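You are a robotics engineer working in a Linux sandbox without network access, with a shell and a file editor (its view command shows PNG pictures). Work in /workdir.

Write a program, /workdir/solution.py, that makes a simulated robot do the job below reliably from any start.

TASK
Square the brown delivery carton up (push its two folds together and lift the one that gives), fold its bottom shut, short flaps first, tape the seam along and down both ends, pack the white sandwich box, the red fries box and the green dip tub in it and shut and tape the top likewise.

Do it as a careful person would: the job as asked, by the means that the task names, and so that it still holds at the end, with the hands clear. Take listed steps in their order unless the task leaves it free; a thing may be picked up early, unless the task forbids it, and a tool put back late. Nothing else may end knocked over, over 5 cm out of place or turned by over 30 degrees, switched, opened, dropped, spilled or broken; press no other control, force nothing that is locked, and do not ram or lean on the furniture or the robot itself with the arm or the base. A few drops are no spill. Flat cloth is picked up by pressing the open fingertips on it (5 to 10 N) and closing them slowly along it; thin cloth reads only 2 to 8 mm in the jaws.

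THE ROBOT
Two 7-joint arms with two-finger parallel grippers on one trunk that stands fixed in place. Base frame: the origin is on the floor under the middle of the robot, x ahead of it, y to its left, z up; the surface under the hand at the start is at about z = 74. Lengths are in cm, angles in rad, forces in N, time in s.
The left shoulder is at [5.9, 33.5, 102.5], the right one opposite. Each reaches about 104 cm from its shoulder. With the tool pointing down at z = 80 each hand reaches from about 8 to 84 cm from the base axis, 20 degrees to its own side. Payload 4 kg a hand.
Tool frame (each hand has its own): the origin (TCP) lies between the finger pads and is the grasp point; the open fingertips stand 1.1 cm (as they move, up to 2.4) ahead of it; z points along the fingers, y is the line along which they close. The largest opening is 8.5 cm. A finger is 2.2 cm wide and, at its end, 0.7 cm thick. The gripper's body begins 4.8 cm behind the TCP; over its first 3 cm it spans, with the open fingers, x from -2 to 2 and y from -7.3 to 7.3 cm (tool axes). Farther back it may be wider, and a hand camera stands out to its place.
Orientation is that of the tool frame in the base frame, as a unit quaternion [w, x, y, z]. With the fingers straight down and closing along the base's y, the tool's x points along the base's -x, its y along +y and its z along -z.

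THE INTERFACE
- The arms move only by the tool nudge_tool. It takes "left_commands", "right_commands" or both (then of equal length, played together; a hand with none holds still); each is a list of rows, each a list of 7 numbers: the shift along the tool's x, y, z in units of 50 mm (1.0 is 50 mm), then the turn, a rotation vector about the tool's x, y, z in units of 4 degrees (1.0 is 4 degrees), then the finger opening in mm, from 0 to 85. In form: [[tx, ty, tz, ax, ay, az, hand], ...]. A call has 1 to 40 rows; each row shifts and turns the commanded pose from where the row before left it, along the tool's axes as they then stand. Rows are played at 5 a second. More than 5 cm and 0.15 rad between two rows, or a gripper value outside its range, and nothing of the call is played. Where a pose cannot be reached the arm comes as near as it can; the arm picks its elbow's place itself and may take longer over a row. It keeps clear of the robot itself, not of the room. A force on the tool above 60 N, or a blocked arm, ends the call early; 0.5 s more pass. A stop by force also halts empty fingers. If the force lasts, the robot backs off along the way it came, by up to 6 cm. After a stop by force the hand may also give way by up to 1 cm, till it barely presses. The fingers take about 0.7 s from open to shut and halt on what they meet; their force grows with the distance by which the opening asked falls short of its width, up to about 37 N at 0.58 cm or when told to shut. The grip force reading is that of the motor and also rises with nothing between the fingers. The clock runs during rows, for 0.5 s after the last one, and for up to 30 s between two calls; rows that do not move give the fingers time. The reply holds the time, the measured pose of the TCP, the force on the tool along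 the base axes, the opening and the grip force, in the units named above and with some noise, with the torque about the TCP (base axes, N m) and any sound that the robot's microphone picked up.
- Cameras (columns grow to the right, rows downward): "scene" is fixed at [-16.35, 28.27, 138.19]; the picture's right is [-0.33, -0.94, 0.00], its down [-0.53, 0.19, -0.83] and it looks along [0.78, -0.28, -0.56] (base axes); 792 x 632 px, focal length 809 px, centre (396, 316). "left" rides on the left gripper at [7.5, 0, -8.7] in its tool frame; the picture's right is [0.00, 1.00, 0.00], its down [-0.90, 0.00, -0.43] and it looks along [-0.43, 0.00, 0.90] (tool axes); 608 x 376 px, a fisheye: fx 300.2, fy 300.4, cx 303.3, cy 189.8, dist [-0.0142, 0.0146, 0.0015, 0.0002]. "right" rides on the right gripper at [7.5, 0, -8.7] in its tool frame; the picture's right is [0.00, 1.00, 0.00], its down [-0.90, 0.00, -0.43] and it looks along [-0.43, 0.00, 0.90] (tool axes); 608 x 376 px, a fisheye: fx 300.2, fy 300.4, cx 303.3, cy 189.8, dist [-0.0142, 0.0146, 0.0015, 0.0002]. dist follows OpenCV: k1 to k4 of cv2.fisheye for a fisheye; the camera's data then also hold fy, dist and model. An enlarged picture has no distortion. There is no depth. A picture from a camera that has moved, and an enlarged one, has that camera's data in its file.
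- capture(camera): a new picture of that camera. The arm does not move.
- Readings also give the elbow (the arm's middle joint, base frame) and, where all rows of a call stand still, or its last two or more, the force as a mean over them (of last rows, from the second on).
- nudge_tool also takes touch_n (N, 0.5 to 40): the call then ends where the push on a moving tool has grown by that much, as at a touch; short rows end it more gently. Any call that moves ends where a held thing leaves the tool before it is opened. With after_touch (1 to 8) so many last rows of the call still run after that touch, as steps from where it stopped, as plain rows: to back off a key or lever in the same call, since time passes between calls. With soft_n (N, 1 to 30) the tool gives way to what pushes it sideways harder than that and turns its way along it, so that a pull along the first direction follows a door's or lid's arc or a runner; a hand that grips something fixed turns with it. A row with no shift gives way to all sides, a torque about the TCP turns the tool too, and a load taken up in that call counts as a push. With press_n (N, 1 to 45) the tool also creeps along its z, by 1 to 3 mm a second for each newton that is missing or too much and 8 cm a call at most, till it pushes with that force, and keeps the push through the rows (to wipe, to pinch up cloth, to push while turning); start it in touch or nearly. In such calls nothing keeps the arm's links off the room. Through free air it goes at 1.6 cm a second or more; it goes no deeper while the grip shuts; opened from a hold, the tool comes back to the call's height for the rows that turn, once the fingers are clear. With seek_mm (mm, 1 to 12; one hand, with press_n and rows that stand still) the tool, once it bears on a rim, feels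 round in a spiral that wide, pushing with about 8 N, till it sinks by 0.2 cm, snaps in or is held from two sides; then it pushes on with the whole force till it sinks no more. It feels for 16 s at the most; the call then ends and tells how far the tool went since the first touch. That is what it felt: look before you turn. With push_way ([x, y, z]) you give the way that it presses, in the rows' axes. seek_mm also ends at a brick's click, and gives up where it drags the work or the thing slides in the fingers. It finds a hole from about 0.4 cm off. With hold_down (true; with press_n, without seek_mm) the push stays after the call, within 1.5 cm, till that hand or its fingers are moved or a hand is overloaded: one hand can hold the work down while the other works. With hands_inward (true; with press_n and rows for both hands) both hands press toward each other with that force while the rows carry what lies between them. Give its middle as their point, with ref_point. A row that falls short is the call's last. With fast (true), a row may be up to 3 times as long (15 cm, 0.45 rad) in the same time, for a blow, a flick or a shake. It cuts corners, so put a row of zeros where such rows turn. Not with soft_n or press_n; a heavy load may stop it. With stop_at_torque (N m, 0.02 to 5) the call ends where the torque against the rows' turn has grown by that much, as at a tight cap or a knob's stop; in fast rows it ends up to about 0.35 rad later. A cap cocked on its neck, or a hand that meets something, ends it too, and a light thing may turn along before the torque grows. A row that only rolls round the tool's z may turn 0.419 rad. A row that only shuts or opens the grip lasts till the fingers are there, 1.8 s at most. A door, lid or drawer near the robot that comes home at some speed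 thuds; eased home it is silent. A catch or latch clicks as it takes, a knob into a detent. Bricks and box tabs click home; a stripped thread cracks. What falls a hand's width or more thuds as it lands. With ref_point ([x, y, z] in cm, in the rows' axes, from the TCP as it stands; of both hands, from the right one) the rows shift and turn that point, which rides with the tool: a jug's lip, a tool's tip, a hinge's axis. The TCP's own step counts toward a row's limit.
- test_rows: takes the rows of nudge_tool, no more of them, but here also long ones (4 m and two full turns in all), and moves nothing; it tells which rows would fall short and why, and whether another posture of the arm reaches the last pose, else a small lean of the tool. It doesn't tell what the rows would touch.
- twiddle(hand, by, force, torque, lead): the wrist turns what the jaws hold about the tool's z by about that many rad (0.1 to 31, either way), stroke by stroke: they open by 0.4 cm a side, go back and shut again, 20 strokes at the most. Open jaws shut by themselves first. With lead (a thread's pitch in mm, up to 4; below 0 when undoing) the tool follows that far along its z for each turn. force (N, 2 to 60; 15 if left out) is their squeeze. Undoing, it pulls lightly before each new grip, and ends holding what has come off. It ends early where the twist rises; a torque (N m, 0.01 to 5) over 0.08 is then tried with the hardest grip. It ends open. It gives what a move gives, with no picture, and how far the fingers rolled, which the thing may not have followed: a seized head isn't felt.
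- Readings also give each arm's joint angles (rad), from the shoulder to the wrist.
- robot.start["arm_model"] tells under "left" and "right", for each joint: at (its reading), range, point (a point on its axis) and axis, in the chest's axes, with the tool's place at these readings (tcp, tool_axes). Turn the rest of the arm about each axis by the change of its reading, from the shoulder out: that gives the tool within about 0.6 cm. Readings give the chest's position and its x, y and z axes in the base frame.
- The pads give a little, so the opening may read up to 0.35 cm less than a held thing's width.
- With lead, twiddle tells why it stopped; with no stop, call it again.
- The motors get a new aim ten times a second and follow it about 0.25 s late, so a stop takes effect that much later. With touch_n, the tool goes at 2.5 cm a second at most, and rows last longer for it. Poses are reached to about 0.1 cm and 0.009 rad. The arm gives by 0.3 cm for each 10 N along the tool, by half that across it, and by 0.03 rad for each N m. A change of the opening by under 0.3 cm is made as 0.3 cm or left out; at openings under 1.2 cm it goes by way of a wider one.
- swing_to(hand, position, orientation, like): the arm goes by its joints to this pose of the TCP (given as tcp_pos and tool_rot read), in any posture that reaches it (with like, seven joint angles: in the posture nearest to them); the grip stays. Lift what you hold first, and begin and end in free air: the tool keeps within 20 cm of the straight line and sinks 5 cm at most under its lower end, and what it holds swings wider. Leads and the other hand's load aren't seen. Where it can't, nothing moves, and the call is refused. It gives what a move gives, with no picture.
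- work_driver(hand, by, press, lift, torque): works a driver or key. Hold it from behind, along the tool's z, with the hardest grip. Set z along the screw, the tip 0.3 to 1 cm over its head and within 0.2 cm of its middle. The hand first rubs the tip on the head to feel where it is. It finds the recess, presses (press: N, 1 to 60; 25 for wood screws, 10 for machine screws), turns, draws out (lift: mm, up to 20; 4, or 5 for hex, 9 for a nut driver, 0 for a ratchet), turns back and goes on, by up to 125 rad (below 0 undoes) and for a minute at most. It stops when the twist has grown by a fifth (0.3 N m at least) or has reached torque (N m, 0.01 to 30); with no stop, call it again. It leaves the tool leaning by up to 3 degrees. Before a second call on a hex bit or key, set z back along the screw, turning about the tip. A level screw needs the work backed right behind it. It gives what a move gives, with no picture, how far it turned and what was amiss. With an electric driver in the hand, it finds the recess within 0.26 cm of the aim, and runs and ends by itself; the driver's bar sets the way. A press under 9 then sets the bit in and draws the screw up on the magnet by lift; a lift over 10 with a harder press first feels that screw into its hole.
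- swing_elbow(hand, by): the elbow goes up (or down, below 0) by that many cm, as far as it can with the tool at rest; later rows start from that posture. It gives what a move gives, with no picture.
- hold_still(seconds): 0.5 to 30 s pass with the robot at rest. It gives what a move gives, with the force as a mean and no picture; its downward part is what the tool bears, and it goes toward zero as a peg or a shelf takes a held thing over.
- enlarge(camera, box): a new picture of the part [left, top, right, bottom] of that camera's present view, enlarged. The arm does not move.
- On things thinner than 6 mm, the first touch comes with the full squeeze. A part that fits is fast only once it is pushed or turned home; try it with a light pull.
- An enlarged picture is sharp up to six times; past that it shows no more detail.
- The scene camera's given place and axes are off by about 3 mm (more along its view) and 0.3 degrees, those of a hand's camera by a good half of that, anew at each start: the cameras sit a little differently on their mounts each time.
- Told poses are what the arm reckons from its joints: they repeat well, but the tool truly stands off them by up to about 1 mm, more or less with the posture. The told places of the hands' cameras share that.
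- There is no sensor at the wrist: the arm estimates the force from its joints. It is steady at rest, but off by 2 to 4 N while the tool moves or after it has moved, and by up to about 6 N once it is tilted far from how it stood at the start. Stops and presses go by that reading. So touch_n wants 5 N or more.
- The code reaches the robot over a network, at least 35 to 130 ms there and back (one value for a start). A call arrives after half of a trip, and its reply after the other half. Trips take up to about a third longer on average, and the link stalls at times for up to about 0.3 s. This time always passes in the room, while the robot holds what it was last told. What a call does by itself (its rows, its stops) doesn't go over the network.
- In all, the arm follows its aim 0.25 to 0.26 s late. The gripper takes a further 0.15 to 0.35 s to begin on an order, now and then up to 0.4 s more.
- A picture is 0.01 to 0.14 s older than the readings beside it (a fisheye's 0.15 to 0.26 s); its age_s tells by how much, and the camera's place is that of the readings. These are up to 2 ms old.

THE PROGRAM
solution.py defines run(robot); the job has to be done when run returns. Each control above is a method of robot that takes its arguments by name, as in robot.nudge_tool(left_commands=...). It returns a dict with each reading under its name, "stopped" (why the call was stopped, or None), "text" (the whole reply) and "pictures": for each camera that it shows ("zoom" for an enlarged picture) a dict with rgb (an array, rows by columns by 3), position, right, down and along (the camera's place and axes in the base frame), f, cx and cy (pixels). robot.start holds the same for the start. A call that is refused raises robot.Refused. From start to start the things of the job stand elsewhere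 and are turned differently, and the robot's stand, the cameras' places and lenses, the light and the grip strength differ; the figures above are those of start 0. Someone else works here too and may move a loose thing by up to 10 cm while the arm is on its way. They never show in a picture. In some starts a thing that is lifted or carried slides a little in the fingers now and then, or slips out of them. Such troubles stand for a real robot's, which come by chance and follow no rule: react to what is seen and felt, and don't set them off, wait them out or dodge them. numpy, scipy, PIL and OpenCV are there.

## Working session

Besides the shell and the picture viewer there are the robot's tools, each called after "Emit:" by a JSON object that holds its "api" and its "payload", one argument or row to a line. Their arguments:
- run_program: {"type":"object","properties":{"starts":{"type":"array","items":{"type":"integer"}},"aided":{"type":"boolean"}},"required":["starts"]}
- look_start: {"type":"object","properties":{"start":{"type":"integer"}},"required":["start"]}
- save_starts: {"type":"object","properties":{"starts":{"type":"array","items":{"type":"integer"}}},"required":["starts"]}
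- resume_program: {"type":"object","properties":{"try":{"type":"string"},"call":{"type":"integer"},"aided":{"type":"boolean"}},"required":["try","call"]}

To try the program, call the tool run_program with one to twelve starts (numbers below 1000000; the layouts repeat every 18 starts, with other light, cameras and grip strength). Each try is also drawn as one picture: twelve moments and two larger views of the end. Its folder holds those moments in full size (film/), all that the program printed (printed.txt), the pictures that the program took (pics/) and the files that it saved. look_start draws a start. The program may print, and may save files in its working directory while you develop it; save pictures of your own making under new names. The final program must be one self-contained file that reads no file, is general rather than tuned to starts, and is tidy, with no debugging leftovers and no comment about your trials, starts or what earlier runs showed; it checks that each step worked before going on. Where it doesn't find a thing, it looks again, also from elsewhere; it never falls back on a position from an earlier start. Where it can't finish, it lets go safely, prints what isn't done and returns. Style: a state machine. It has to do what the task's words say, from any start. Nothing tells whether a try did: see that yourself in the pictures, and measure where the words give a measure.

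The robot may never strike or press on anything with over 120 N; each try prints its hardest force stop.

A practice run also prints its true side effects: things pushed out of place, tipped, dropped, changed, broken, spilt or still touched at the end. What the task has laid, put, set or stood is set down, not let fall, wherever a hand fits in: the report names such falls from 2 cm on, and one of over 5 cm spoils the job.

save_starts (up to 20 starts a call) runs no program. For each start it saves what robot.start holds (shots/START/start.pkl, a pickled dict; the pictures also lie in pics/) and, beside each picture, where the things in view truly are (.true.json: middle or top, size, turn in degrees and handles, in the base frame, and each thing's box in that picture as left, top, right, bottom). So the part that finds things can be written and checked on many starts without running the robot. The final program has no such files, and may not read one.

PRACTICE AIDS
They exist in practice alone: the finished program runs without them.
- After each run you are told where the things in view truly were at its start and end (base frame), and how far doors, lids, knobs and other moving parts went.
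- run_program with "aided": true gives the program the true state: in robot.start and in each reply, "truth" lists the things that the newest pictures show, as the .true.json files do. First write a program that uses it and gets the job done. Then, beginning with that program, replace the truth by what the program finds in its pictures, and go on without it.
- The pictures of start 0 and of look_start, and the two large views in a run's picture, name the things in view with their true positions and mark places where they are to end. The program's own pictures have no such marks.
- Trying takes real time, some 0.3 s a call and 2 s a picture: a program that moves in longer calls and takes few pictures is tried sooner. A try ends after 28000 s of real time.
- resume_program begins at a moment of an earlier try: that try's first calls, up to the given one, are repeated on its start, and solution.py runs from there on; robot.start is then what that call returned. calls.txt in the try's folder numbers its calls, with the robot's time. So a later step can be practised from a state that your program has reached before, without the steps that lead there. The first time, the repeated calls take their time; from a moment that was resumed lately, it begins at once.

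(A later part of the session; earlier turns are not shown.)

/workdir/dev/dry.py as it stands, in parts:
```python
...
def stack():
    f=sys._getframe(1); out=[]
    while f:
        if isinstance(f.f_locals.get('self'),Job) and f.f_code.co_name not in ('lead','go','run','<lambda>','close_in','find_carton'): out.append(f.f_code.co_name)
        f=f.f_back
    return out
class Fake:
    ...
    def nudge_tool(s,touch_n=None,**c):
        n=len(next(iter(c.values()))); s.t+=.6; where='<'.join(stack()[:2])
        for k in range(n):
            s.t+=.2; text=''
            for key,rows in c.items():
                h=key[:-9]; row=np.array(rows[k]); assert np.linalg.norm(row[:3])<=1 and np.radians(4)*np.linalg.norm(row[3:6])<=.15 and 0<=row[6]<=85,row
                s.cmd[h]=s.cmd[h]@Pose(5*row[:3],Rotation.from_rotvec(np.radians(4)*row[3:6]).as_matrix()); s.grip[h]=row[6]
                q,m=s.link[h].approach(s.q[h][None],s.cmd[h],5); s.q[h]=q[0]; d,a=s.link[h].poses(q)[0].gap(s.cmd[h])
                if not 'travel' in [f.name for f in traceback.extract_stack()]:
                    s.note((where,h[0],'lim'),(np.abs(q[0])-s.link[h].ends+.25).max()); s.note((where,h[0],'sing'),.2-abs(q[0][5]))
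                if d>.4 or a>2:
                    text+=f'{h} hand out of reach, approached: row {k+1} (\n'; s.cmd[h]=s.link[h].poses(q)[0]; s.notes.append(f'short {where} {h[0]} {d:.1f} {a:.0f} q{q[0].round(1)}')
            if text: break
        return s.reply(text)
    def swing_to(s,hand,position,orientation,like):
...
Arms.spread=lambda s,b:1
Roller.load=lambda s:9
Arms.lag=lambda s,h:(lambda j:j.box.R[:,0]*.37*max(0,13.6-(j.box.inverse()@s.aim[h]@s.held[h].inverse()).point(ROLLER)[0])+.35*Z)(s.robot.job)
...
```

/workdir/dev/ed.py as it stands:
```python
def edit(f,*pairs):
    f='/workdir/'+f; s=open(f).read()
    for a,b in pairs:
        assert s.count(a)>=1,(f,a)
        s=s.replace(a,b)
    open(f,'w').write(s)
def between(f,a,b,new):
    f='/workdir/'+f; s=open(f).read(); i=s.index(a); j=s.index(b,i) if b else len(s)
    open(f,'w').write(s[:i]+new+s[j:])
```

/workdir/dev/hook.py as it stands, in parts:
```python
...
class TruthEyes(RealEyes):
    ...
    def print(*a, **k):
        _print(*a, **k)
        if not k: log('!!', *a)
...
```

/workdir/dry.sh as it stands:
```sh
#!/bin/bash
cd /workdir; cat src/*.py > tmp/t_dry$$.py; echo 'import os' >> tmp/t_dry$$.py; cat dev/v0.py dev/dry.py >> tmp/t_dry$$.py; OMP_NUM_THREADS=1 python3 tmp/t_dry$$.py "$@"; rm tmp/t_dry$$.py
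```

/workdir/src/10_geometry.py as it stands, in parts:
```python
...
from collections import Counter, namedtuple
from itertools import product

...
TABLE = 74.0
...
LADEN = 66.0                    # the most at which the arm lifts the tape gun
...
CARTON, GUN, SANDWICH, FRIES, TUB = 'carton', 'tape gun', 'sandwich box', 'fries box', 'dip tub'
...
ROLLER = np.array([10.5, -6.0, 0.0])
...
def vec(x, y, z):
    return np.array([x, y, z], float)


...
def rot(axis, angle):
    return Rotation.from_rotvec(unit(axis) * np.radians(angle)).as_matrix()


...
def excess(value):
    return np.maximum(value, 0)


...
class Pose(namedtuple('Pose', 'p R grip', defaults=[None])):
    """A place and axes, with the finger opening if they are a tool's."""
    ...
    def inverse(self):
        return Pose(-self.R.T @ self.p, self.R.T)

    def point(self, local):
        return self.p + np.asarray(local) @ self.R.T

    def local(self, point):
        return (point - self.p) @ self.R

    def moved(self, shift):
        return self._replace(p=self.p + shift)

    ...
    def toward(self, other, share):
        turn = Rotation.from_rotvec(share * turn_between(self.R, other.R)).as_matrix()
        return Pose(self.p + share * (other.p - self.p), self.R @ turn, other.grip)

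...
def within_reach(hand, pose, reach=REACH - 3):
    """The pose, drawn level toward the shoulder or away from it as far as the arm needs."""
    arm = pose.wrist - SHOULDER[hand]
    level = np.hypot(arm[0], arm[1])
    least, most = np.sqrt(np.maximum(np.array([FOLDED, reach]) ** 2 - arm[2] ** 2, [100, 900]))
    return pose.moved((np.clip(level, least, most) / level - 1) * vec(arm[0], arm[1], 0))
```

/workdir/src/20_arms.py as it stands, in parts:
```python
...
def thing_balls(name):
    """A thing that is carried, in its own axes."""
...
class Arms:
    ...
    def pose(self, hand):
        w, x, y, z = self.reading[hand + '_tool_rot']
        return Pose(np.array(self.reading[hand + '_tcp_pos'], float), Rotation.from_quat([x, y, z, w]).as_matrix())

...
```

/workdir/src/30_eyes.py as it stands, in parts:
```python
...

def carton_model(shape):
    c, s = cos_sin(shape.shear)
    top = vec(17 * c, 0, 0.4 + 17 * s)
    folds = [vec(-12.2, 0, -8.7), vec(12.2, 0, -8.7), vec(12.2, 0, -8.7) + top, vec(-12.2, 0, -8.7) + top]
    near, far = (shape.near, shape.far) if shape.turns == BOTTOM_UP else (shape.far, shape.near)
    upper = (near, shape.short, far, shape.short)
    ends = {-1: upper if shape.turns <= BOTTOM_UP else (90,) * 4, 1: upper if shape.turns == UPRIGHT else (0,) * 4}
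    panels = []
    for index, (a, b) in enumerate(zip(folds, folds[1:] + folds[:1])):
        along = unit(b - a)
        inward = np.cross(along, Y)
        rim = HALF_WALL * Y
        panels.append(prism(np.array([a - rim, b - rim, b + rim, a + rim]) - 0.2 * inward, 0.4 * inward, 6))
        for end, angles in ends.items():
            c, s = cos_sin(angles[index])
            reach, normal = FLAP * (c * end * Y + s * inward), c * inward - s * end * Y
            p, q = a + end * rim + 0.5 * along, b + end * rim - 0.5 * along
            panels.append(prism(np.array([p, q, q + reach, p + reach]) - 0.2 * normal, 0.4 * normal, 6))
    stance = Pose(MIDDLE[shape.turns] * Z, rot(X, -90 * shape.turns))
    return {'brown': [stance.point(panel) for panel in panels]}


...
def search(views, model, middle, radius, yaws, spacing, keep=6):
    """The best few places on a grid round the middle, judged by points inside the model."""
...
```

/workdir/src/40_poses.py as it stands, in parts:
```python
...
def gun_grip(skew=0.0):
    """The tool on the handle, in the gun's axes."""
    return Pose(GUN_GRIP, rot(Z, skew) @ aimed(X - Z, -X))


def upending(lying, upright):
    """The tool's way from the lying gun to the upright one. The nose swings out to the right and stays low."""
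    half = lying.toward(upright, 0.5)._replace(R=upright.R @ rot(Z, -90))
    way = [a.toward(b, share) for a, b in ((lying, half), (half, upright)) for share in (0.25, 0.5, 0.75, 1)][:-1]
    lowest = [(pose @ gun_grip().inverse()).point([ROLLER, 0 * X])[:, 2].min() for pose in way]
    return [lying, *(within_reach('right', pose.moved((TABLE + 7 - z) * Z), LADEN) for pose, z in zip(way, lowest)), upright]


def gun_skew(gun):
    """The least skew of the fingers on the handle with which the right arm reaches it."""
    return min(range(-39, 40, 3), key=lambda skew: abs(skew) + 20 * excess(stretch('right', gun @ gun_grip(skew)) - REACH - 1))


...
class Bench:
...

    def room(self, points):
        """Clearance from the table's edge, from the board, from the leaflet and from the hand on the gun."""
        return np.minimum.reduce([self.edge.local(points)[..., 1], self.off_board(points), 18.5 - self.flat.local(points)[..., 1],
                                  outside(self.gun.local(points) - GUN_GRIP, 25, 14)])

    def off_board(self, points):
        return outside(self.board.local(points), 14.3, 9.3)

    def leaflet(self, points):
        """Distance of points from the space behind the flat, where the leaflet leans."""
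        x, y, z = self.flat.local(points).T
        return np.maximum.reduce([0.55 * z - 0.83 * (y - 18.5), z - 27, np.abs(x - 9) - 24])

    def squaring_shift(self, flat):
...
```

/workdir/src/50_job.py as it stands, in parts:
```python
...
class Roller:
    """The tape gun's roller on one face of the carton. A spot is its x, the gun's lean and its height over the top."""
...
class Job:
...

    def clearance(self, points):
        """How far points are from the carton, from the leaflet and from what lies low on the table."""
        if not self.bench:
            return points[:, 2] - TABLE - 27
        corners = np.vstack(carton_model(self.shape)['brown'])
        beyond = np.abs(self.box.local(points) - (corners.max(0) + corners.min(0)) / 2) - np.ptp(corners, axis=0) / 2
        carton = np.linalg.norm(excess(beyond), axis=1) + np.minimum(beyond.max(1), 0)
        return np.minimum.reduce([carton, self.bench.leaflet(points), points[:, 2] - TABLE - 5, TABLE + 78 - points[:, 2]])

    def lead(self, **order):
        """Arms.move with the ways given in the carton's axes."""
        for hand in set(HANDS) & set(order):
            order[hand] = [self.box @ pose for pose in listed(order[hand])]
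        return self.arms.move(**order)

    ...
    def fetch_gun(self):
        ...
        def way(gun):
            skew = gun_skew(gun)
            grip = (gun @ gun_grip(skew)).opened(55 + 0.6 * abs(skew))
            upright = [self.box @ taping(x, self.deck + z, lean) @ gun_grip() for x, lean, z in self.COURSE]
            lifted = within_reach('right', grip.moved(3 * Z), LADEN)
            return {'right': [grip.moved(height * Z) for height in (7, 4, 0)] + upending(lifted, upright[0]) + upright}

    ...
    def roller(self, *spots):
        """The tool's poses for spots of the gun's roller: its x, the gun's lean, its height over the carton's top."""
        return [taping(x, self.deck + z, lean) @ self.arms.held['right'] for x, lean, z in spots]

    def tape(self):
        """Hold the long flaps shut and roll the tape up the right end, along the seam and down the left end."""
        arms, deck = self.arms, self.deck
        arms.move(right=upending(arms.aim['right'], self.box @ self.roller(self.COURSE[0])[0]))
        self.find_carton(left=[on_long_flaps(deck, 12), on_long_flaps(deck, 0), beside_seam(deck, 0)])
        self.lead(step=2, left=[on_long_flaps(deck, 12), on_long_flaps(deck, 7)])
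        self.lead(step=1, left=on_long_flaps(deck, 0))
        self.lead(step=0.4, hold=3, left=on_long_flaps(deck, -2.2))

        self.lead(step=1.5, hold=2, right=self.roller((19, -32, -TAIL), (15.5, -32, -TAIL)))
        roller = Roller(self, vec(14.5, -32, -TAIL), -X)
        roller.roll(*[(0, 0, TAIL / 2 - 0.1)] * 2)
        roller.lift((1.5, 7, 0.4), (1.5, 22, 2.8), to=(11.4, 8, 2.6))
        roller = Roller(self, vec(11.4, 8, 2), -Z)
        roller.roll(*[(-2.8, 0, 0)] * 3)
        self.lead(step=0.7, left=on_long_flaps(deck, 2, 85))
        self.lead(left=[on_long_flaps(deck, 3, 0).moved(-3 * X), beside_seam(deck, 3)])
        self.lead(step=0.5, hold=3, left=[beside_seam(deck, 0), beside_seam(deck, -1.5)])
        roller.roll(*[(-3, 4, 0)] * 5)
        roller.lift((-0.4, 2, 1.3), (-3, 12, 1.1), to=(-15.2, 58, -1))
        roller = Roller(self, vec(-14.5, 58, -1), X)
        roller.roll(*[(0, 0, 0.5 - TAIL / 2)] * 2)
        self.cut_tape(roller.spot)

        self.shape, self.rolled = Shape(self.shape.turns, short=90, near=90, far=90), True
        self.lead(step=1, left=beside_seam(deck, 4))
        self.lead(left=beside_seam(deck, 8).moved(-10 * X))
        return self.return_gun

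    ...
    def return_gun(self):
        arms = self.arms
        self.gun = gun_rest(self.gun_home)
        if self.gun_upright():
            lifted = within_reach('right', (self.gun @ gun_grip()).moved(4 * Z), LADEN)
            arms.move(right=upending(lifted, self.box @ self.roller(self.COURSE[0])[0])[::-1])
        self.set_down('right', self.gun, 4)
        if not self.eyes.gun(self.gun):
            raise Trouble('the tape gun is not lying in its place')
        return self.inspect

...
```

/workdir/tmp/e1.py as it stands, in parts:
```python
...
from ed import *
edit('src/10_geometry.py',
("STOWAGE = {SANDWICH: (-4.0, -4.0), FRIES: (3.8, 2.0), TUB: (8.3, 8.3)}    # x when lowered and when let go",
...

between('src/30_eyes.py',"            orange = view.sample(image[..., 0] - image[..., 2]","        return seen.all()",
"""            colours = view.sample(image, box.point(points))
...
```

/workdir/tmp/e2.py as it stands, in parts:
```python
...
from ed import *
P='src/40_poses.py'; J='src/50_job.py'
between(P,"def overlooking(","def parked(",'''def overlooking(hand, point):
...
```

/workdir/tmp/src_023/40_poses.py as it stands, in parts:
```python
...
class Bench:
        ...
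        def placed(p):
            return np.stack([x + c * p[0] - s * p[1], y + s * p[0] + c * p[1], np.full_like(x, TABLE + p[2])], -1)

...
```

```bash
cd /workdir && python3 - <<'E'
import sys; sys.path.insert(0,'dev')
from ed import *
edit('dev/dry.py',("            if text: break\n","            if os.environ.get('Q') and re.search(os.environ['Q'],where) and 'right_commands' in c and k%3==0: print('     ',where,k,s.q['right'].round(1),s.job.box.local(s.cmd['right'].p).round(0))\n            if text: break\n"))
E
Q='^(tape|return_gun|set_down<return_gun)$' V=1 ./dry.sh 0 | awk '/fetch_gun/{f=1} f' | head -90 | cut -c1-140
```

```text
  fetch_gun r q[ 0.2  1.4  1.4  1.1  1.  -1.4  1.5] strain 4.5 risk 0.0
      tape 0 [ 0.2  1.5  1.4  1.1  0.9 -1.4  1.6] [29. 10.  6.]
      tape 3 [ 0.2  1.4  1.4  1.2  1.  -1.4  1.2] [30.  9.  8.]
      tape 6 [ 0.2  1.3  1.3  1.2  1.1 -1.4  0.9] [30.  8. 11.]
      tape 9 [ 0.2  1.3  1.3  1.2  1.2 -1.4  0.6] [30.  7. 14.]
      tape 12 [ 0.2  1.2  1.3  1.2  1.2 -1.4  0.2] [30.  6. 17.]
      tape 15 [ 0.2  1.1  1.3  1.2  1.3 -1.5 -0.1] [30.  5. 20.]
      tape 18 [ 0.2  1.1  1.3  1.2  1.3 -1.5 -0.5] [30.  4. 24.]
      tape 21 [ 0.2  1.   1.3  1.2  1.4 -1.5 -0.9] [30.  3. 26.]
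      tape 24 [ 0.2  1.   1.2  1.3  1.4 -1.5 -1.3] [30.  2. 27.]
      tape 27 [ 0.2  0.9  1.3  1.2  1.5 -1.5 -1.7] [30.  0. 31.]
     swing left [-0.6  0.8 -0.6  2.   0.9 -0.7  0.7] 2s
     swing left [-0.2  0.7 -0.7  1.3  0.2  0.6  0.5] 5s
     swing left [ 0.1  0.7 -0.8  1.3  0.1  0.7  0.5] 2s
  tape l q[ 0.1  0.7 -0.8  1.3  0.1  0.7  0.5] strain 0.0 risk 0.0
      tape 0 [ 0.1  0.9  1.2  1.1  1.5 -1.6 -1.9] [30.  0. 32.]
      tape 3 [-0.1  1.   1.1  0.9  1.4 -1.7 -2.1] [32.  0. 29.]
      tape 6 [-0.   1.   1.1  1.1  1.4 -1.7 -2.1] [29.  0. 29.]
      tape 0 [-0.   1.   1.1  1.1  1.4 -1.7 -2.1] [28.  0. 29.]
      tape 3 [ 0.   1.   1.1  1.1  1.4 -1.7 -2.1] [28.  0. 29.]
      tape 0 [ 0.   1.   1.1  1.1  1.4 -1.7 -2.1] [28.  0. 29.]
      tape 3 [ 0.   1.   1.1  1.1  1.4 -1.7 -2.1] [28.  0. 31.]
      tape 6 [ 0.   1.   1.1  1.1  1.4 -1.7 -2.1] [28.  0. 32.]
      tape 0 [ 0.   1.   1.1  1.1  1.4 -1.7 -2.1] [28.  0. 32.]
      tape 3 [-0.   0.9  1.1  1.   1.4 -1.7 -2.1] [28.  0. 33.]
      tape 6 [-0.   0.9  1.1  1.   1.4 -1.7 -2.2] [28.  0. 34.]
      tape 0 [ 0.   0.9  1.1  1.   1.4 -1.7 -2.1] [28.  0. 34.]
      tape 3 [ 0.1  0.9  1.2  1.1  1.5 -1.7 -2.1] [27.  0. 36.]
      tape 6 [ 0.2  0.8  1.2  1.1  1.5 -1.6 -2.1] [25.  0. 38.]
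      tape 9 [ 0.3  0.8  1.3  1.2  1.6 -1.6 -2. ] [24.  0. 39.]
      tape 12 [ 0.4  0.7  1.3  1.2  1.6 -1.5 -2. ] [23.  0. 40.]
      tape 15 [ 0.5  0.7  1.4  1.3  1.7 -1.5 -2. ] [21.  0. 41.]
      tape 18 [ 0.6  0.7  1.5  1.4  1.7 -1.4 -1.9] [19.  0. 41.]
      tape 21 [ 0.7  0.7  1.5  1.4  1.7 -1.4 -1.9] [17.  0. 41.]
      tape 24 [ 0.8  0.7  1.6  1.5  1.7 -1.3 -1.9] [15.  0. 41.]
      tape 27 [ 0.9  0.7  1.7  1.5  1.8 -1.2 -1.9] [12.  0. 41.]
      tape 30 [ 1.   0.7  1.7  1.5  1.8 -1.2 -1.9] [12.  0. 42.]
      tape 0 [ 1.   0.7  1.7  1.5  1.8 -1.2 -1.9] [12.  0. 41.]
      tape 3 [ 1.   0.7  1.7  1.5  1.8 -1.2 -1.9] [12.  0. 41.]
      tape 0 [ 1.   0.7  1.7  1.5  1.8 -1.2 -1.9] [12.  0. 41.]
      tape 3 [ 1.   0.7  1.7  1.6  1.8 -1.2 -1.9] [10.  0. 41.]
      tape 6 [ 1.   0.7  1.7  1.6  1.8 -1.2 -1.9] [ 9.  0. 41.]
      tape 0 [ 1.   0.7  1.7  1.6  1.8 -1.2 -1.9] [ 9.  0. 41.]
      tape 3 [ 1.1  0.7  1.7  1.6  1.8 -1.2 -1.9] [ 7.  0. 41.]
      tape 6 [ 1.1  0.7  1.8  1.6  1.8 -1.2 -2. ] [ 6.  0. 41.]
      tape 0 [ 1.1  0.7  1.8  1.6  1.8 -1.2 -2. ] [ 6.  0. 41.]
      tape 3 [ 1.2  0.7  1.8  1.6  1.8 -1.2 -2. ] [ 5.  0. 41.]
      tape 6 [ 1.2  0.7  1.8  1.6  1.8 -1.2 -2. ] [ 3.  0. 41.]
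      tape 0 [ 1.2  0.7  1.8  1.6  1.8 -1.2 -2. ] [ 3.  0. 41.]
      tape 3 [ 1.3  0.8  1.8  1.6  1.8 -1.2 -2. ] [ 2.  0. 41.]
      tape 6 [ 1.3  0.8  1.9  1.6  1.8 -1.1 -2.1] [ 0.  0. 41.]
      tape 9 [ 1.4  0.8  1.9  1.6  1.8 -1.1 -2.1] [-1.  0. 41.]
      tape 0 [ 1.4  0.8  1.9  1.6  1.8 -1.1 -2.1] [-1.  0. 41.]
      tape 3 [ 1.4  0.8  1.9  1.6  1.8 -1.1 -2.1] [-3.  0. 41.]
      tape 6 [ 1.4  0.9  1.9  1.6  1.9 -1.1 -2.1] [-4.  0. 41.]
      tape 9 [ 1.5  0.9  1.9  1.6  1.9 -1.1 -2.1] [-5.  0. 41.]
      tape 0 [ 1.5  0.9  1.9  1.6  1.9 -1.1 -2.1] [-5.  0. 41.]
      tape 3 [ 1.5  0.9  2.   1.6  1.9 -1.1 -2.2] [-7.  0. 41.]
      tape 6 [ 1.5  0.9  2.   1.6  1.9 -1.1 -2.2] [-9.  0. 41.]
      tape 9 [ 1.6  1.   2.   1.6  1.9 -1.1 -2.2] [-10.   0.  41.]
      tape 0 [ 1.6  1.   2.   1.6  1.9 -1.1 -2.2] [-10.   0.  41.]
      tape 3 [ 1.6  1.   2.   1.6  1.9 -1.1 -2.3] [-11.   0.  40.]
      tape 6 [ 1.6  1.   2.   1.6  1.9 -1.1 -2.3] [-13.   0.  40.]
      tape 9 [ 1.6  1.   2.   1.6  1.9 -1.1 -2.3] [-14.   0.  40.]
      tape 0 [ 1.6  1.   2.   1.6  1.9 -1.1 -2.3] [-14.   0.  40.]
      tape 3 [ 1.6  1.1  2.   1.6  2.  -1.1 -2.4] [-16.   0.  40.]
      tape 6 [ 1.7  1.1  2.   1.5  2.  -1.1 -2.4] [-17.   0.  40.]
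      tape 9 [ 1.7  1.1  2.   1.5  2.  -1.1 -2.4] [-18.   0.  40.]
      tape 0 [ 1.7  1.1  2.1  1.5  2.  -1.1 -2.5] [-19.   0.  40.]
      tape 3 [ 1.7  1.2  2.1  1.5  2.  -1.2 -2.5] [-20.   0.  41.]
      tape 6 [ 1.7  1.2  2.1  1.4  2.1 -1.2 -2.5] [-22.   0.  40.]
      tape 9 [ 1.7  1.3  2.1  1.4  2.1 -1.2 -2.6] [-24.   0.  40.]
      tape 12 [ 1.7  1.3  2.1  1.4  2.1 -1.2 -2.6] [-26.   0.  39.]
      tape 15 [ 1.7  1.4  2.1  1.4  2.1 -1.2 -2.6] [-27.   0.  37.]
      tape 18 [ 1.8  1.4  2.1  1.3  2.1 -1.2 -2.6] [-28.   0.  35.]
      tape 21 [ 1.8  1.5  2.1  1.3  2.2 -1.2 -2.7] [-29.   0.  33.]
      tape 24 [ 1.8  1.6  2.1  1.3  2.2 -1.2 -2.7] [-30.   0.  32.]
      tape 27 [ 1.8  1.6  2.1  1.3  2.2 -1.2 -2.7] [-30.   0.  31.]
      tape 0 [ 1.8  1.6  2.1  1.3  2.2 -1.2 -2.7] [-30.   0.  31.]
      tape 3 [ 1.8  1.6  2.1  1.3  2.2 -1.2 -2.7] [-30.   0.  31.]
      tape 0 [ 1.8  1.6  2.1  1.3  2.2 -1.2 -2.7] [-30.   0.  31.]
      tape 3 [ 1.8  1.6  2.1  1.3  2.2 -1.1 -2.7] [-30.   0.  29.]
      tape 0 [ 1.8  1.6  2.1  1.3  2.2 -1.1 -2.7] [-30.   0.  29.]
      tape 3 [ 1.8  1.6  2.1  1.4  2.2 -1.1 -2.7] [-30.  -0.  28.]
      return_gun 0 [ 0.4  0.7  1.4  1.2  1.7 -1.5 -1.9] [24.  0. 42.]
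      return_gun 3 [ 0.2  0.8  1.3  1.2  1.6 -1.5 -1.9] [28.  0. 35.]
      return_gun 6 [ 0.2  0.9  1.2  1.2  1.5 -1.5 -1.5] [30.  1. 29.]
      return_gun 9 [ 0.2  1.   1.2  1.2  1.5 -1.5 -1.1] [30.  2. 27.]
      return_gun 12 [ 0.2  1.   1.2  1.2  1.4 -1.4 -0.7] [30.  3. 25.]
      return_gun 15 [ 0.2  1.1  1.2  1.2  1.4 -1.4 -0.3] [30.  5. 22.]
```

```bash
cd /workdir && cat > tmp/e3.py <<'E'
import sys; sys.path.insert(0,'dev')
from ed import *
P='src/40_poses.py'; J='src/50_job.py'
between(P,"def upending(","def gun_skew(",'''def upending(lying, upright, room):
    """The tool's way from the lying gun to the upright one: a low half roll, made where there is room for it."""
    balls = placed(thing_balls(GUN), gun_grip().inverse())

    def low(pose):
        height = (pose @ gun_grip().inverse()).point([ROLLER, 0 * X])[:, 2].min() - TABLE
        return within_reach('right', pose.moved((7 - height) * Z), LADEN)

    def way(detour):
        half = Pose((lying.p + upright.p) / 2 + detour, upright.R @ rot(Z, 90))
        return [low(a.toward(b, share)) for a, b in ((lying, half), (half, upright)) for share in (0.25, 0.5, 0.75, 1)][:-1]

    def cost(detour):
        swept = np.vstack([placed(balls, pose) for pose in way(detour)])
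        return np.sum(excess(5 + swept[:, 3] - room(swept[:, :3])) ** 2) + 0.05 * detour @ detour

    return [lying, *way(min((vec(x, y, 0) for x, y in product(range(-15, 16, 5), repeat=2)), key=cost)), upright]


''')
edit(J,("upending(lifted, upright[0])","upending(lifted, upright[0], self.room)"),
("self.roller(self.COURSE[0])[0]))","self.roller(self.COURSE[0])[0], self.room))"),
("self.roller(self.COURSE[0])[0])[::-1]","self.roller(self.COURSE[0])[0], self.room)[::-1]"))
between(J,"    def clearance(self","    def lead(",'''    def room(self, points):
        """How far points are from the carton and from the leaflet."""
        corners = np.vstack(carton_model(self.shape)['brown'])
        beyond = np.abs(self.box.local(points) - (corners.max(0) + corners.min(0)) / 2) - np.ptp(corners, axis=0) / 2
        carton = np.linalg.norm(excess(beyond), axis=1) + np.minimum(beyond.max(1), 0)
        return np.minimum(carton, self.bench.leaflet(points))

    def clearance(self, points):
        """The same, and from what lies low on the table or hangs high over it."""
        height = points[:, 2] - TABLE
        return np.minimum.reduce([self.room(points) if self.bench else height - 27, height - 5, 78 - height])

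''')
edit('src/30_eyes.py',("def carton_model(shape):","@lru_cache(None)\ndef carton_model(shape):"))
edit('src/10_geometry.py',("from itertools import product","from functools import lru_cache\nfrom itertools import product"))
edit('dev/dry.py',("Roller.load=","""_up=upending
def upending(l,u,room):
    w=_up(l,u,room)
    if stack()[0]=='tape':
        b=placed(thing_balls(GUN), gun_grip().inverse()); j=room.__self__
        print(' up',j.box.local(w[4].p).round(0),'%.1f'%min((room(placed(b,p)[:,:3])-b[:,3]).min() for p in w),end='')
    return w
Roller.load="""))
E
python3 tmp/e3.py && (./dry.sh 0 1 2 3 4 5 6 7 8 > tmp/d1.txt 2>&1 & ./dry.sh 9 10 11 12 13 14 15 16 17 > tmp/d2.txt 2>&1; wait; cat tmp/d1.txt tmp/d2.txt | cut -c1-330)
```

```text
== 0  up [ 39. -10.  12.] -2.2 up [ 38. -13.  12.] -2.2The carton is packed and taped.
  712s swings 37 115s cpu 20 watch<square l swingrisk 3.0; carry<turn l lim 0.1; fold_long l lim 0.1; set_down<return_gun r risk 54.8
== 1  up [ 47. -29.  12.] 3.7 up [ 46. -28.  12.] 3.8The carton is packed and taped.
  820s swings 40 138s cpu 22 watch<square l swingrisk 1.6; set_down<return_gun r risk 54.8
== 2  up [37.  3. 12.] 4.2 up [38. -3. 12.] 3.7The carton is packed and taped.
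  745s swings 37 113s cpu 20 square l lim 0.2; carry<turn l lim 0.1; fold_long l lim 0.1; set_down<return_gun r risk 54.8
== 3  up [42. -0. 12.] 4.6 up [38. -3. 12.] 3.6The carton is packed and taped.
  724s swings 35 113s cpu 21 make_room l risk 1.4; square l risk 4.5; square l lim 0.1; fold_long l lim 0.1; set_down<return_gun r risk 54.8
== 4  up [39.  3. 12.] 4.9 up [38.  3. 12.] 4.3The carton is packed and taped.
  722s swings 38 132s cpu 20 fold_long l lim 0.1; set_down<return_gun r risk 54.8
== 5  up [40.  2. 12.] 4.1 up [38.  3. 12.] 4.8The carton is packed and taped.
  708s swings 32 112s cpu 20 carry<turn l lim 0.1; fold_long l lim 0.1; set_down<return_gun r risk 54.8
== 6  up [42. -7. 12.] -1.4 up [40. -3. 12.] -1.4The carton is packed and taped.
  739s swings 34 113s cpu 21 fold_long l lim 0.1; set_down<return_gun r risk 54.8
== 7  up [ 44. -28.  12.] 3.3 up [ 42. -26.  12.] 2.6The carton is packed and taped.
  791s swings 39 134s cpu 23 square l strain 0.3; square l sing 0.1; watch<square l swingrisk 1.7; fetch_gun r strain 0.1; tape r sing 0.2; return_gun r sing 0.2; set_down<return_gun r risk 54.8; set_down<return_gun r swingrisk 3.8
== 8  up [41. -6. 12.] 1.9 up [41. -3. 12.] 1.0The carton is packed and taped.
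  704s swings 29 105s cpu 19 fold_long l lim 0.1; set_down<return_gun r risk 54.8
== 9  up [ 41. -17.  12.] 1.7 up [ 44. -18.  12.] 2.3The carton is packed and taped.
  781s swings 37 128s cpu 21 watch<square l swingrisk 1.2; set_down<return_gun r risk 54.8
== 10  up [42. -2. 12.] 1.7 up [42. -6. 12.] 1.0The carton is packed and taped.
  707s swings 30 107s cpu 19 fold_long l lim 0.1; set_down<return_gun r risk 54.8
== 11  up [ 41. -10.  12.] -0.0 up [ 40. -11.  12.] -0.0The carton is packed and taped.
  698s swings 33 105s cpu 19 fold_long l lim 0.1; set_down<return_gun r risk 54.8
== 12  up [ 44. -15.  12.] 4.1 up [ 42. -17.  12.] 3.9The carton is packed and taped.
  755s swings 37 129s cpu 20 square l strain 0.9; square l sing 0.2; watch<square l swingrisk 2.5; fold_long l lim 0.1; fetch_gun r strain 0.2; tape r sing 0.2; return_gun r sing 0.2; set_down<return_gun r risk 54.8
== 13  up [38.  3. 12.] 4.7 up [37.  2. 12.] 4.2The carton is packed and taped.
  746s swings 45 156s cpu 18 set_down<return_gun r risk 54.8
== 14  up [ 43. -17.  12.] 2.5 up [ 42. -16.  12.] 2.8The carton is packed and taped.
  792s swings 37 130s cpu 20 square l lim 0.2; square l sing 0.1; watch<square l swingrisk 2.1; fetch_gun r strain 0.2; set_down<return_gun r risk 54.8
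== 15  up [ 45. -24.  12.] 3.4 up [ 44. -18.  12.] 3.6The carton is packed and taped.
  773s swings 34 109s cpu 21 watch<square l swingrisk 1.6; fetch_gun r strain 0.1; tape r sing 0.2; return_gun r sing 0.2; set_down<return_gun r risk 54.8
== 16  up [38.  3. 12.] 4.8 up [38.  3. 12.] 4.2The carton is packed and taped.
  722s swings 31 113s cpu 19 set_down<return_gun r risk 54.8
== 17  up [41.  1. 12.] 3.7 up [40. -0. 12.] 3.6The carton is packed and taped.
  712s swings 33 112s cpu 21 set_down<return_gun r risk 54.8
```

```bash
cd /workdir && sed -i 's/np.sum(excess(5 + swept\[:, 3\] - room(swept\[:, :3\])) \*\* 2) + 0.05 \* detour @ detour/np.sum(excess(2.5 + swept[:, 3] - room(swept[:, :3])) ** 2) + 0.1 * detour @ detour/; s/product(range(-15, 16, 5), repeat=2)/product(range(-12, 13, 3), repeat=2)/' src/40_poses.py && for s in 7 12 15; do Q='^(tape|return_gun|set_down<return_gun)$' V=1 ./dry.sh $s | awk '/fetch_gun/{f=1} f' | grep -v left | awk 'NR<13 || /return_gun/' | head -34 | cut -c1-140; done
```

```text
  fetch_gun r q[-0.4  0.7  0.3  2.  -2.3  0.5 -0.7] strain 0.4 risk 0.0
 up [ 43. -21.  12.] 1.3      tape 0 [-0.4  0.8  0.3  2.  -2.4  0.6 -0.6] [ 41. -16.   6.]
      tape 3 [-0.5  0.9  0.4  2.  -2.2  0.8 -0.4] [ 41. -17.   7.]
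      tape 6 [-0.6  0.9  0.4  1.9 -2.   1.  -0.1] [ 42. -18.   8.]
      tape 9 [-0.6  0.9  0.5  1.8 -1.7  1.1  0. ] [ 42. -19.   9.]
      tape 12 [-0.7  0.9  0.5  1.6 -1.5  1.2  0.2] [ 42. -20.  10.]
      tape 15 [-0.7  0.9  0.5  1.5 -1.4  1.3  0.4] [ 43. -21.  12.]
      tape 18 [-0.6  0.9  0.5  1.4 -1.3  1.3  0.6] [ 41. -17.  15.]
      tape 21 [-0.5  0.8  0.5  1.5 -1.3  1.2  0.9] [ 37. -12.  19.]
      tape 24 [-0.4  0.7  0.4  1.4 -1.2  1.2  1.1] [34. -7. 22.]
      tape 27 [-0.3  0.7  0.4  1.4 -1.2  1.1  1.3] [31. -3. 28.]
  tape l q[ 0.2  0.7 -0.8  1.2  0.2  0.8  0.4] strain 0.0 risk 0.0
      return_gun 0 [-0.1  0.4  0.5  1.3 -0.9  1.1  1.2] [24.  0. 42.]
      return_gun 3 [-0.2  0.6  0.5  1.3 -1.1  1.2  1.3] [28.  0. 35.]
      return_gun 6 [-0.3  0.7  0.5  1.4 -1.2  1.2  1.3] [31. -3. 28.]
      return_gun 9 [-0.4  0.7  0.5  1.4 -1.3  1.2  1.2] [34. -7. 22.]
      return_gun 12 [-0.5  0.8  0.5  1.5 -1.3  1.2  0.9] [ 37. -12.  19.]
      return_gun 15 [-0.6  0.9  0.5  1.4 -1.3  1.3  0.6] [ 41. -17.  15.]
      return_gun 18 [-0.7  1.   0.6  1.5 -1.4  1.3  0.4] [ 43. -21.  12.]
      return_gun 21 [-0.6  0.9  0.5  1.6 -1.6  1.2  0.2] [ 42. -20.  10.]
      return_gun 24 [-0.6  0.9  0.5  1.8 -1.8  1.1  0. ] [ 42. -19.   9.]
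      return_gun 27 [-0.5  0.9  0.4  1.9 -2.   1.  -0.2] [ 42. -18.   8.]
      return_gun 30 [-0.5  0.9  0.4  2.  -2.2  0.8 -0.4] [ 41. -17.   7.]
      return_gun 33 [-0.4  0.8  0.3  2.  -2.3  0.6 -0.7] [ 41. -16.   7.]
      set_down<return_gun 0 [-0.4  0.8  0.3  2.  -2.3  0.6 -0.7] [ 41. -16.   7.]
      set_down<return_gun 3 [-0.4  0.8  0.3  2.  -2.3  0.6 -0.7] [ 41. -16.   7.]
      set_down<return_gun 6 [-0.4  0.8  0.3  2.  -2.3  0.6 -0.7] [ 41. -16.   7.]
      set_down<return_gun 9 [-0.4  0.8  0.3  2.  -2.3  0.6 -0.7] [ 41. -16.   7.]
      set_down<return_gun 12 [-0.4  0.8  0.3  2.  -2.3  0.6 -0.7] [ 41. -16.   7.]
  set_down<return_gun r q[-0.4  0.8  0.3  2.  -2.3  0.6 -0.7] strain 0.4 risk 56.2
      set_down<return_gun 0 [-0.4  0.8  0.3  2.  -2.3  0.6 -0.7] [ 41. -16.   6.]
      set_down<return_gun 3 [-0.4  0.9  0.4  2.  -2.4  0.6 -0.6] [ 41. -16.   4.]
      set_down<return_gun 0 [-0.4  0.9  0.4  2.  -2.4  0.6 -0.6] [ 41. -16.   4.]
      set_down<return_gun 3 [-0.4  0.9  0.4  2.  -2.4  0.7 -0.6] [ 41. -16.   3.]
  fetch_gun r q[-0.8  0.7 -0.1  2.  -2.   0.5 -0.5] strain 0.0 risk 0.0
 up [37. -7. 12.] 2.0      tape 0 [-0.8  0.8 -0.   2.  -2.1  0.6 -0.4] [ 33. -11.   6.]
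      tape 3 [-0.8  0.8  0.   2.  -1.9  0.7 -0.2] [ 34. -10.   7.]
      tape 6 [-0.8  0.8  0.   1.9 -1.7  0.7 -0.1] [34. -9.  8.]
      tape 9 [-0.8  0.8  0.1  1.8 -1.5  0.8  0. ] [35. -9.  9.]
      tape 12 [-0.8  0.8  0.1  1.7 -1.3  0.9  0.1] [36. -8. 10.]
      tape 15 [-0.8  0.9  0.1  1.5 -1.2  1.   0.3] [37. -7. 12.]
      tape 18 [-0.8  0.8  0.1  1.5 -1.1  1.   0.5] [36. -6. 15.]
      tape 21 [-0.8  0.7  0.   1.5 -1.   0.9  0.8] [34. -4. 19.]
      tape 24 [-0.8  0.7 -0.   1.5 -1.   0.9  1.1] [32. -2. 22.]
      tape 27 [-0.7  0.6 -0.1  1.4 -0.9  1.   1.2] [31. -1. 28.]
  tape l q[ 0.3  0.7 -0.8  1.2  0.4  0.8  0.3] strain 0.0 risk 0.0
      return_gun 0 [-0.7  0.3 -0.2  1.4 -0.7  1.   1.1] [24.  0. 42.]
      return_gun 3 [-0.8  0.5 -0.2  1.4 -0.7  1.   1.2] [28.  0. 35.]
      return_gun 6 [-0.8  0.6 -0.2  1.4 -0.8  0.9  1.2] [31. -1. 28.]
      return_gun 9 [-0.8  0.7 -0.1  1.5 -0.9  0.9  1. ] [32. -2. 22.]
      return_gun 12 [-0.8  0.7 -0.1  1.5 -1.   0.9  0.8] [34. -4. 19.]
      return_gun 15 [-0.8  0.8 -0.   1.5 -1.   0.9  0.5] [36. -6. 15.]
      return_gun 18 [-0.8  0.9  0.   1.5 -1.1  0.9  0.2] [37. -7. 12.]
      return_gun 21 [-0.9  0.8  0.   1.7 -1.3  0.8  0.1] [36. -8. 10.]
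      return_gun 24 [-0.9  0.8 -0.   1.8 -1.5  0.7  0. ] [35. -9.  9.]
      return_gun 27 [-0.9  0.8 -0.   1.9 -1.7  0.7 -0.1] [34. -9.  8.]
      return_gun 30 [-0.9  0.8 -0.1  2.  -1.9  0.6 -0.2] [ 34. -10.   7.]
      return_gun 33 [-0.8  0.8 -0.1  2.  -2.1  0.5 -0.4] [ 33. -11.   7.]
      set_down<return_gun 0 [-0.8  0.8 -0.1  2.  -2.1  0.5 -0.4] [ 33. -11.   7.]
      set_down<return_gun 3 [-0.8  0.8 -0.1  2.  -2.1  0.5 -0.4] [ 33. -11.   7.]
      set_down<return_gun 6 [-0.8  0.8 -0.1  2.  -2.1  0.5 -0.4] [ 33. -11.   7.]
      set_down<return_gun 9 [-0.8  0.8 -0.1  2.  -2.1  0.5 -0.4] [ 33. -11.   7.]
      set_down<return_gun 12 [-0.8  0.8 -0.1  2.  -2.1  0.5 -0.4] [ 33. -11.   7.]
  set_down<return_gun r q[-0.8  0.8 -0.1  2.  -2.1  0.5 -0.4] strain 0.0 risk 56.2
      set_down<return_gun 0 [-0.8  0.8 -0.1  2.  -2.1  0.5 -0.3] [ 33. -11.   6.]
      set_down<return_gun 3 [-0.8  0.9 -0.   2.  -2.2  0.6 -0.3] [ 33. -11.   4.]
      set_down<return_gun 0 [-0.8  0.9 -0.   2.  -2.2  0.6 -0.3] [ 33. -11.   4.]
      set_down<return_gun 3 [-0.8  0.9 -0.   2.  -2.2  0.6 -0.2] [ 33. -11.   3.]
  fetch_gun r q[-0.8  0.8 -0.3  1.7 -1.8  0.3 -0.8] strain 0.5 risk 0.0
 up [ 37. -12.  12.] 0.4      tape 0 [-0.7  0.9 -0.2  1.7 -2.   0.3 -0.6] [ 42. -17.   6.]
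      tape 3 [-0.7  0.9 -0.1  1.7 -1.9  0.5 -0.4] [ 42. -16.   7.]
      tape 6 [-0.7  0.9 -0.1  1.7 -1.7  0.6 -0.2] [ 41. -15.   8.]
      tape 9 [-0.7  0.9 -0.1  1.6 -1.5  0.7 -0.1] [ 40. -14.   9.]
      tape 12 [-0.7  0.9 -0.1  1.5 -1.3  0.8 -0. ] [ 39. -14.  10.]
      tape 15 [-0.7  0.9 -0.   1.4 -1.1  0.8  0.1] [ 38. -13.  12.]
      tape 18 [-0.6  0.9 -0.1  1.4 -1.   0.9  0.3] [ 36. -10.  15.]
      tape 21 [-0.6  0.8 -0.1  1.4 -0.9  0.8  0.6] [34. -7. 19.]
      tape 24 [-0.6  0.8 -0.2  1.3 -0.8  0.8  0.8] [32. -4. 22.]
      tape 27 [-0.5  0.7 -0.2  1.2 -0.7  0.9  0.9] [31. -2. 28.]
  tape l q[ 0.1  0.7 -0.8  1.2  0.3  0.8  0.4] strain 0.0 risk 0.0
      return_gun 0 [-0.3  0.5 -0.1  1.1 -0.6  1.   0.9] [24. -0. 42.]
      return_gun 3 [-0.4  0.6 -0.1  1.1 -0.7  1.   1. ] [28. -0. 35.]
      return_gun 6 [-0.5  0.7 -0.1  1.2 -0.8  0.9  1. ] [31. -2. 28.]
      return_gun 9 [-0.5  0.8 -0.1  1.3 -0.9  0.8  0.8] [32. -4. 22.]
      return_gun 12 [-0.6  0.8 -0.1  1.4 -1.   0.9  0.6] [34. -7. 19.]
      return_gun 15 [-0.6  0.9 -0.   1.4 -1.   0.9  0.3] [ 36. -10.  15.]
      return_gun 18 [-0.6  0.9  0.   1.4 -1.1  0.9  0.1] [ 38. -13.  12.]
      return_gun 21 [-0.7  0.9 -0.   1.5 -1.3  0.8  0. ] [ 39. -14.  10.]
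      return_gun 24 [-0.7  0.9 -0.   1.6 -1.5  0.7 -0.1] [ 40. -14.   9.]
      return_gun 27 [-0.7  0.9 -0.1  1.7 -1.7  0.6 -0.3] [ 41. -15.   8.]
      return_gun 30 [-0.7  0.9 -0.1  1.7 -1.8  0.5 -0.4] [ 42. -16.   7.]
      return_gun 33 [-0.7  0.9 -0.1  1.7 -1.9  0.4 -0.7] [ 42. -17.   7.]
      set_down<return_gun 0 [-0.7  0.9 -0.1  1.7 -1.9  0.4 -0.7] [ 42. -17.   7.]
      set_down<return_gun 3 [-0.7  0.9 -0.1  1.7 -1.9  0.4 -0.7] [ 42. -17.   7.]
      set_down<return_gun 6 [-0.7  0.9 -0.1  1.7 -1.9  0.4 -0.7] [ 42. -17.   7.]
      set_down<return_gun 9 [-0.7  0.9 -0.1  1.7 -1.9  0.4 -0.7] [ 42. -17.   7.]
      set_down<return_gun 12 [-0.7  0.9 -0.1  1.7 -1.9  0.4 -0.7] [ 42. -17.   7.]
  set_down<return_gun r q[-0.7  0.9 -0.1  1.7 -1.9  0.4 -0.7] strain 0.0 risk 56.2
      set_down<return_gun 0 [-0.7  0.9 -0.1  1.7 -2.   0.4 -0.7] [ 42. -17.   6.]
      set_down<return_gun 3 [-0.6  0.9 -0.1  1.7 -2.1  0.4 -0.6] [ 42. -17.   4.]
      set_down<return_gun 0 [-0.6  0.9 -0.1  1.7 -2.1  0.4 -0.6] [ 42. -17.   4.]
      set_down<return_gun 3 [-0.6  1.  -0.   1.7 -2.1  0.4 -0.5] [ 42. -17.   3.]
```

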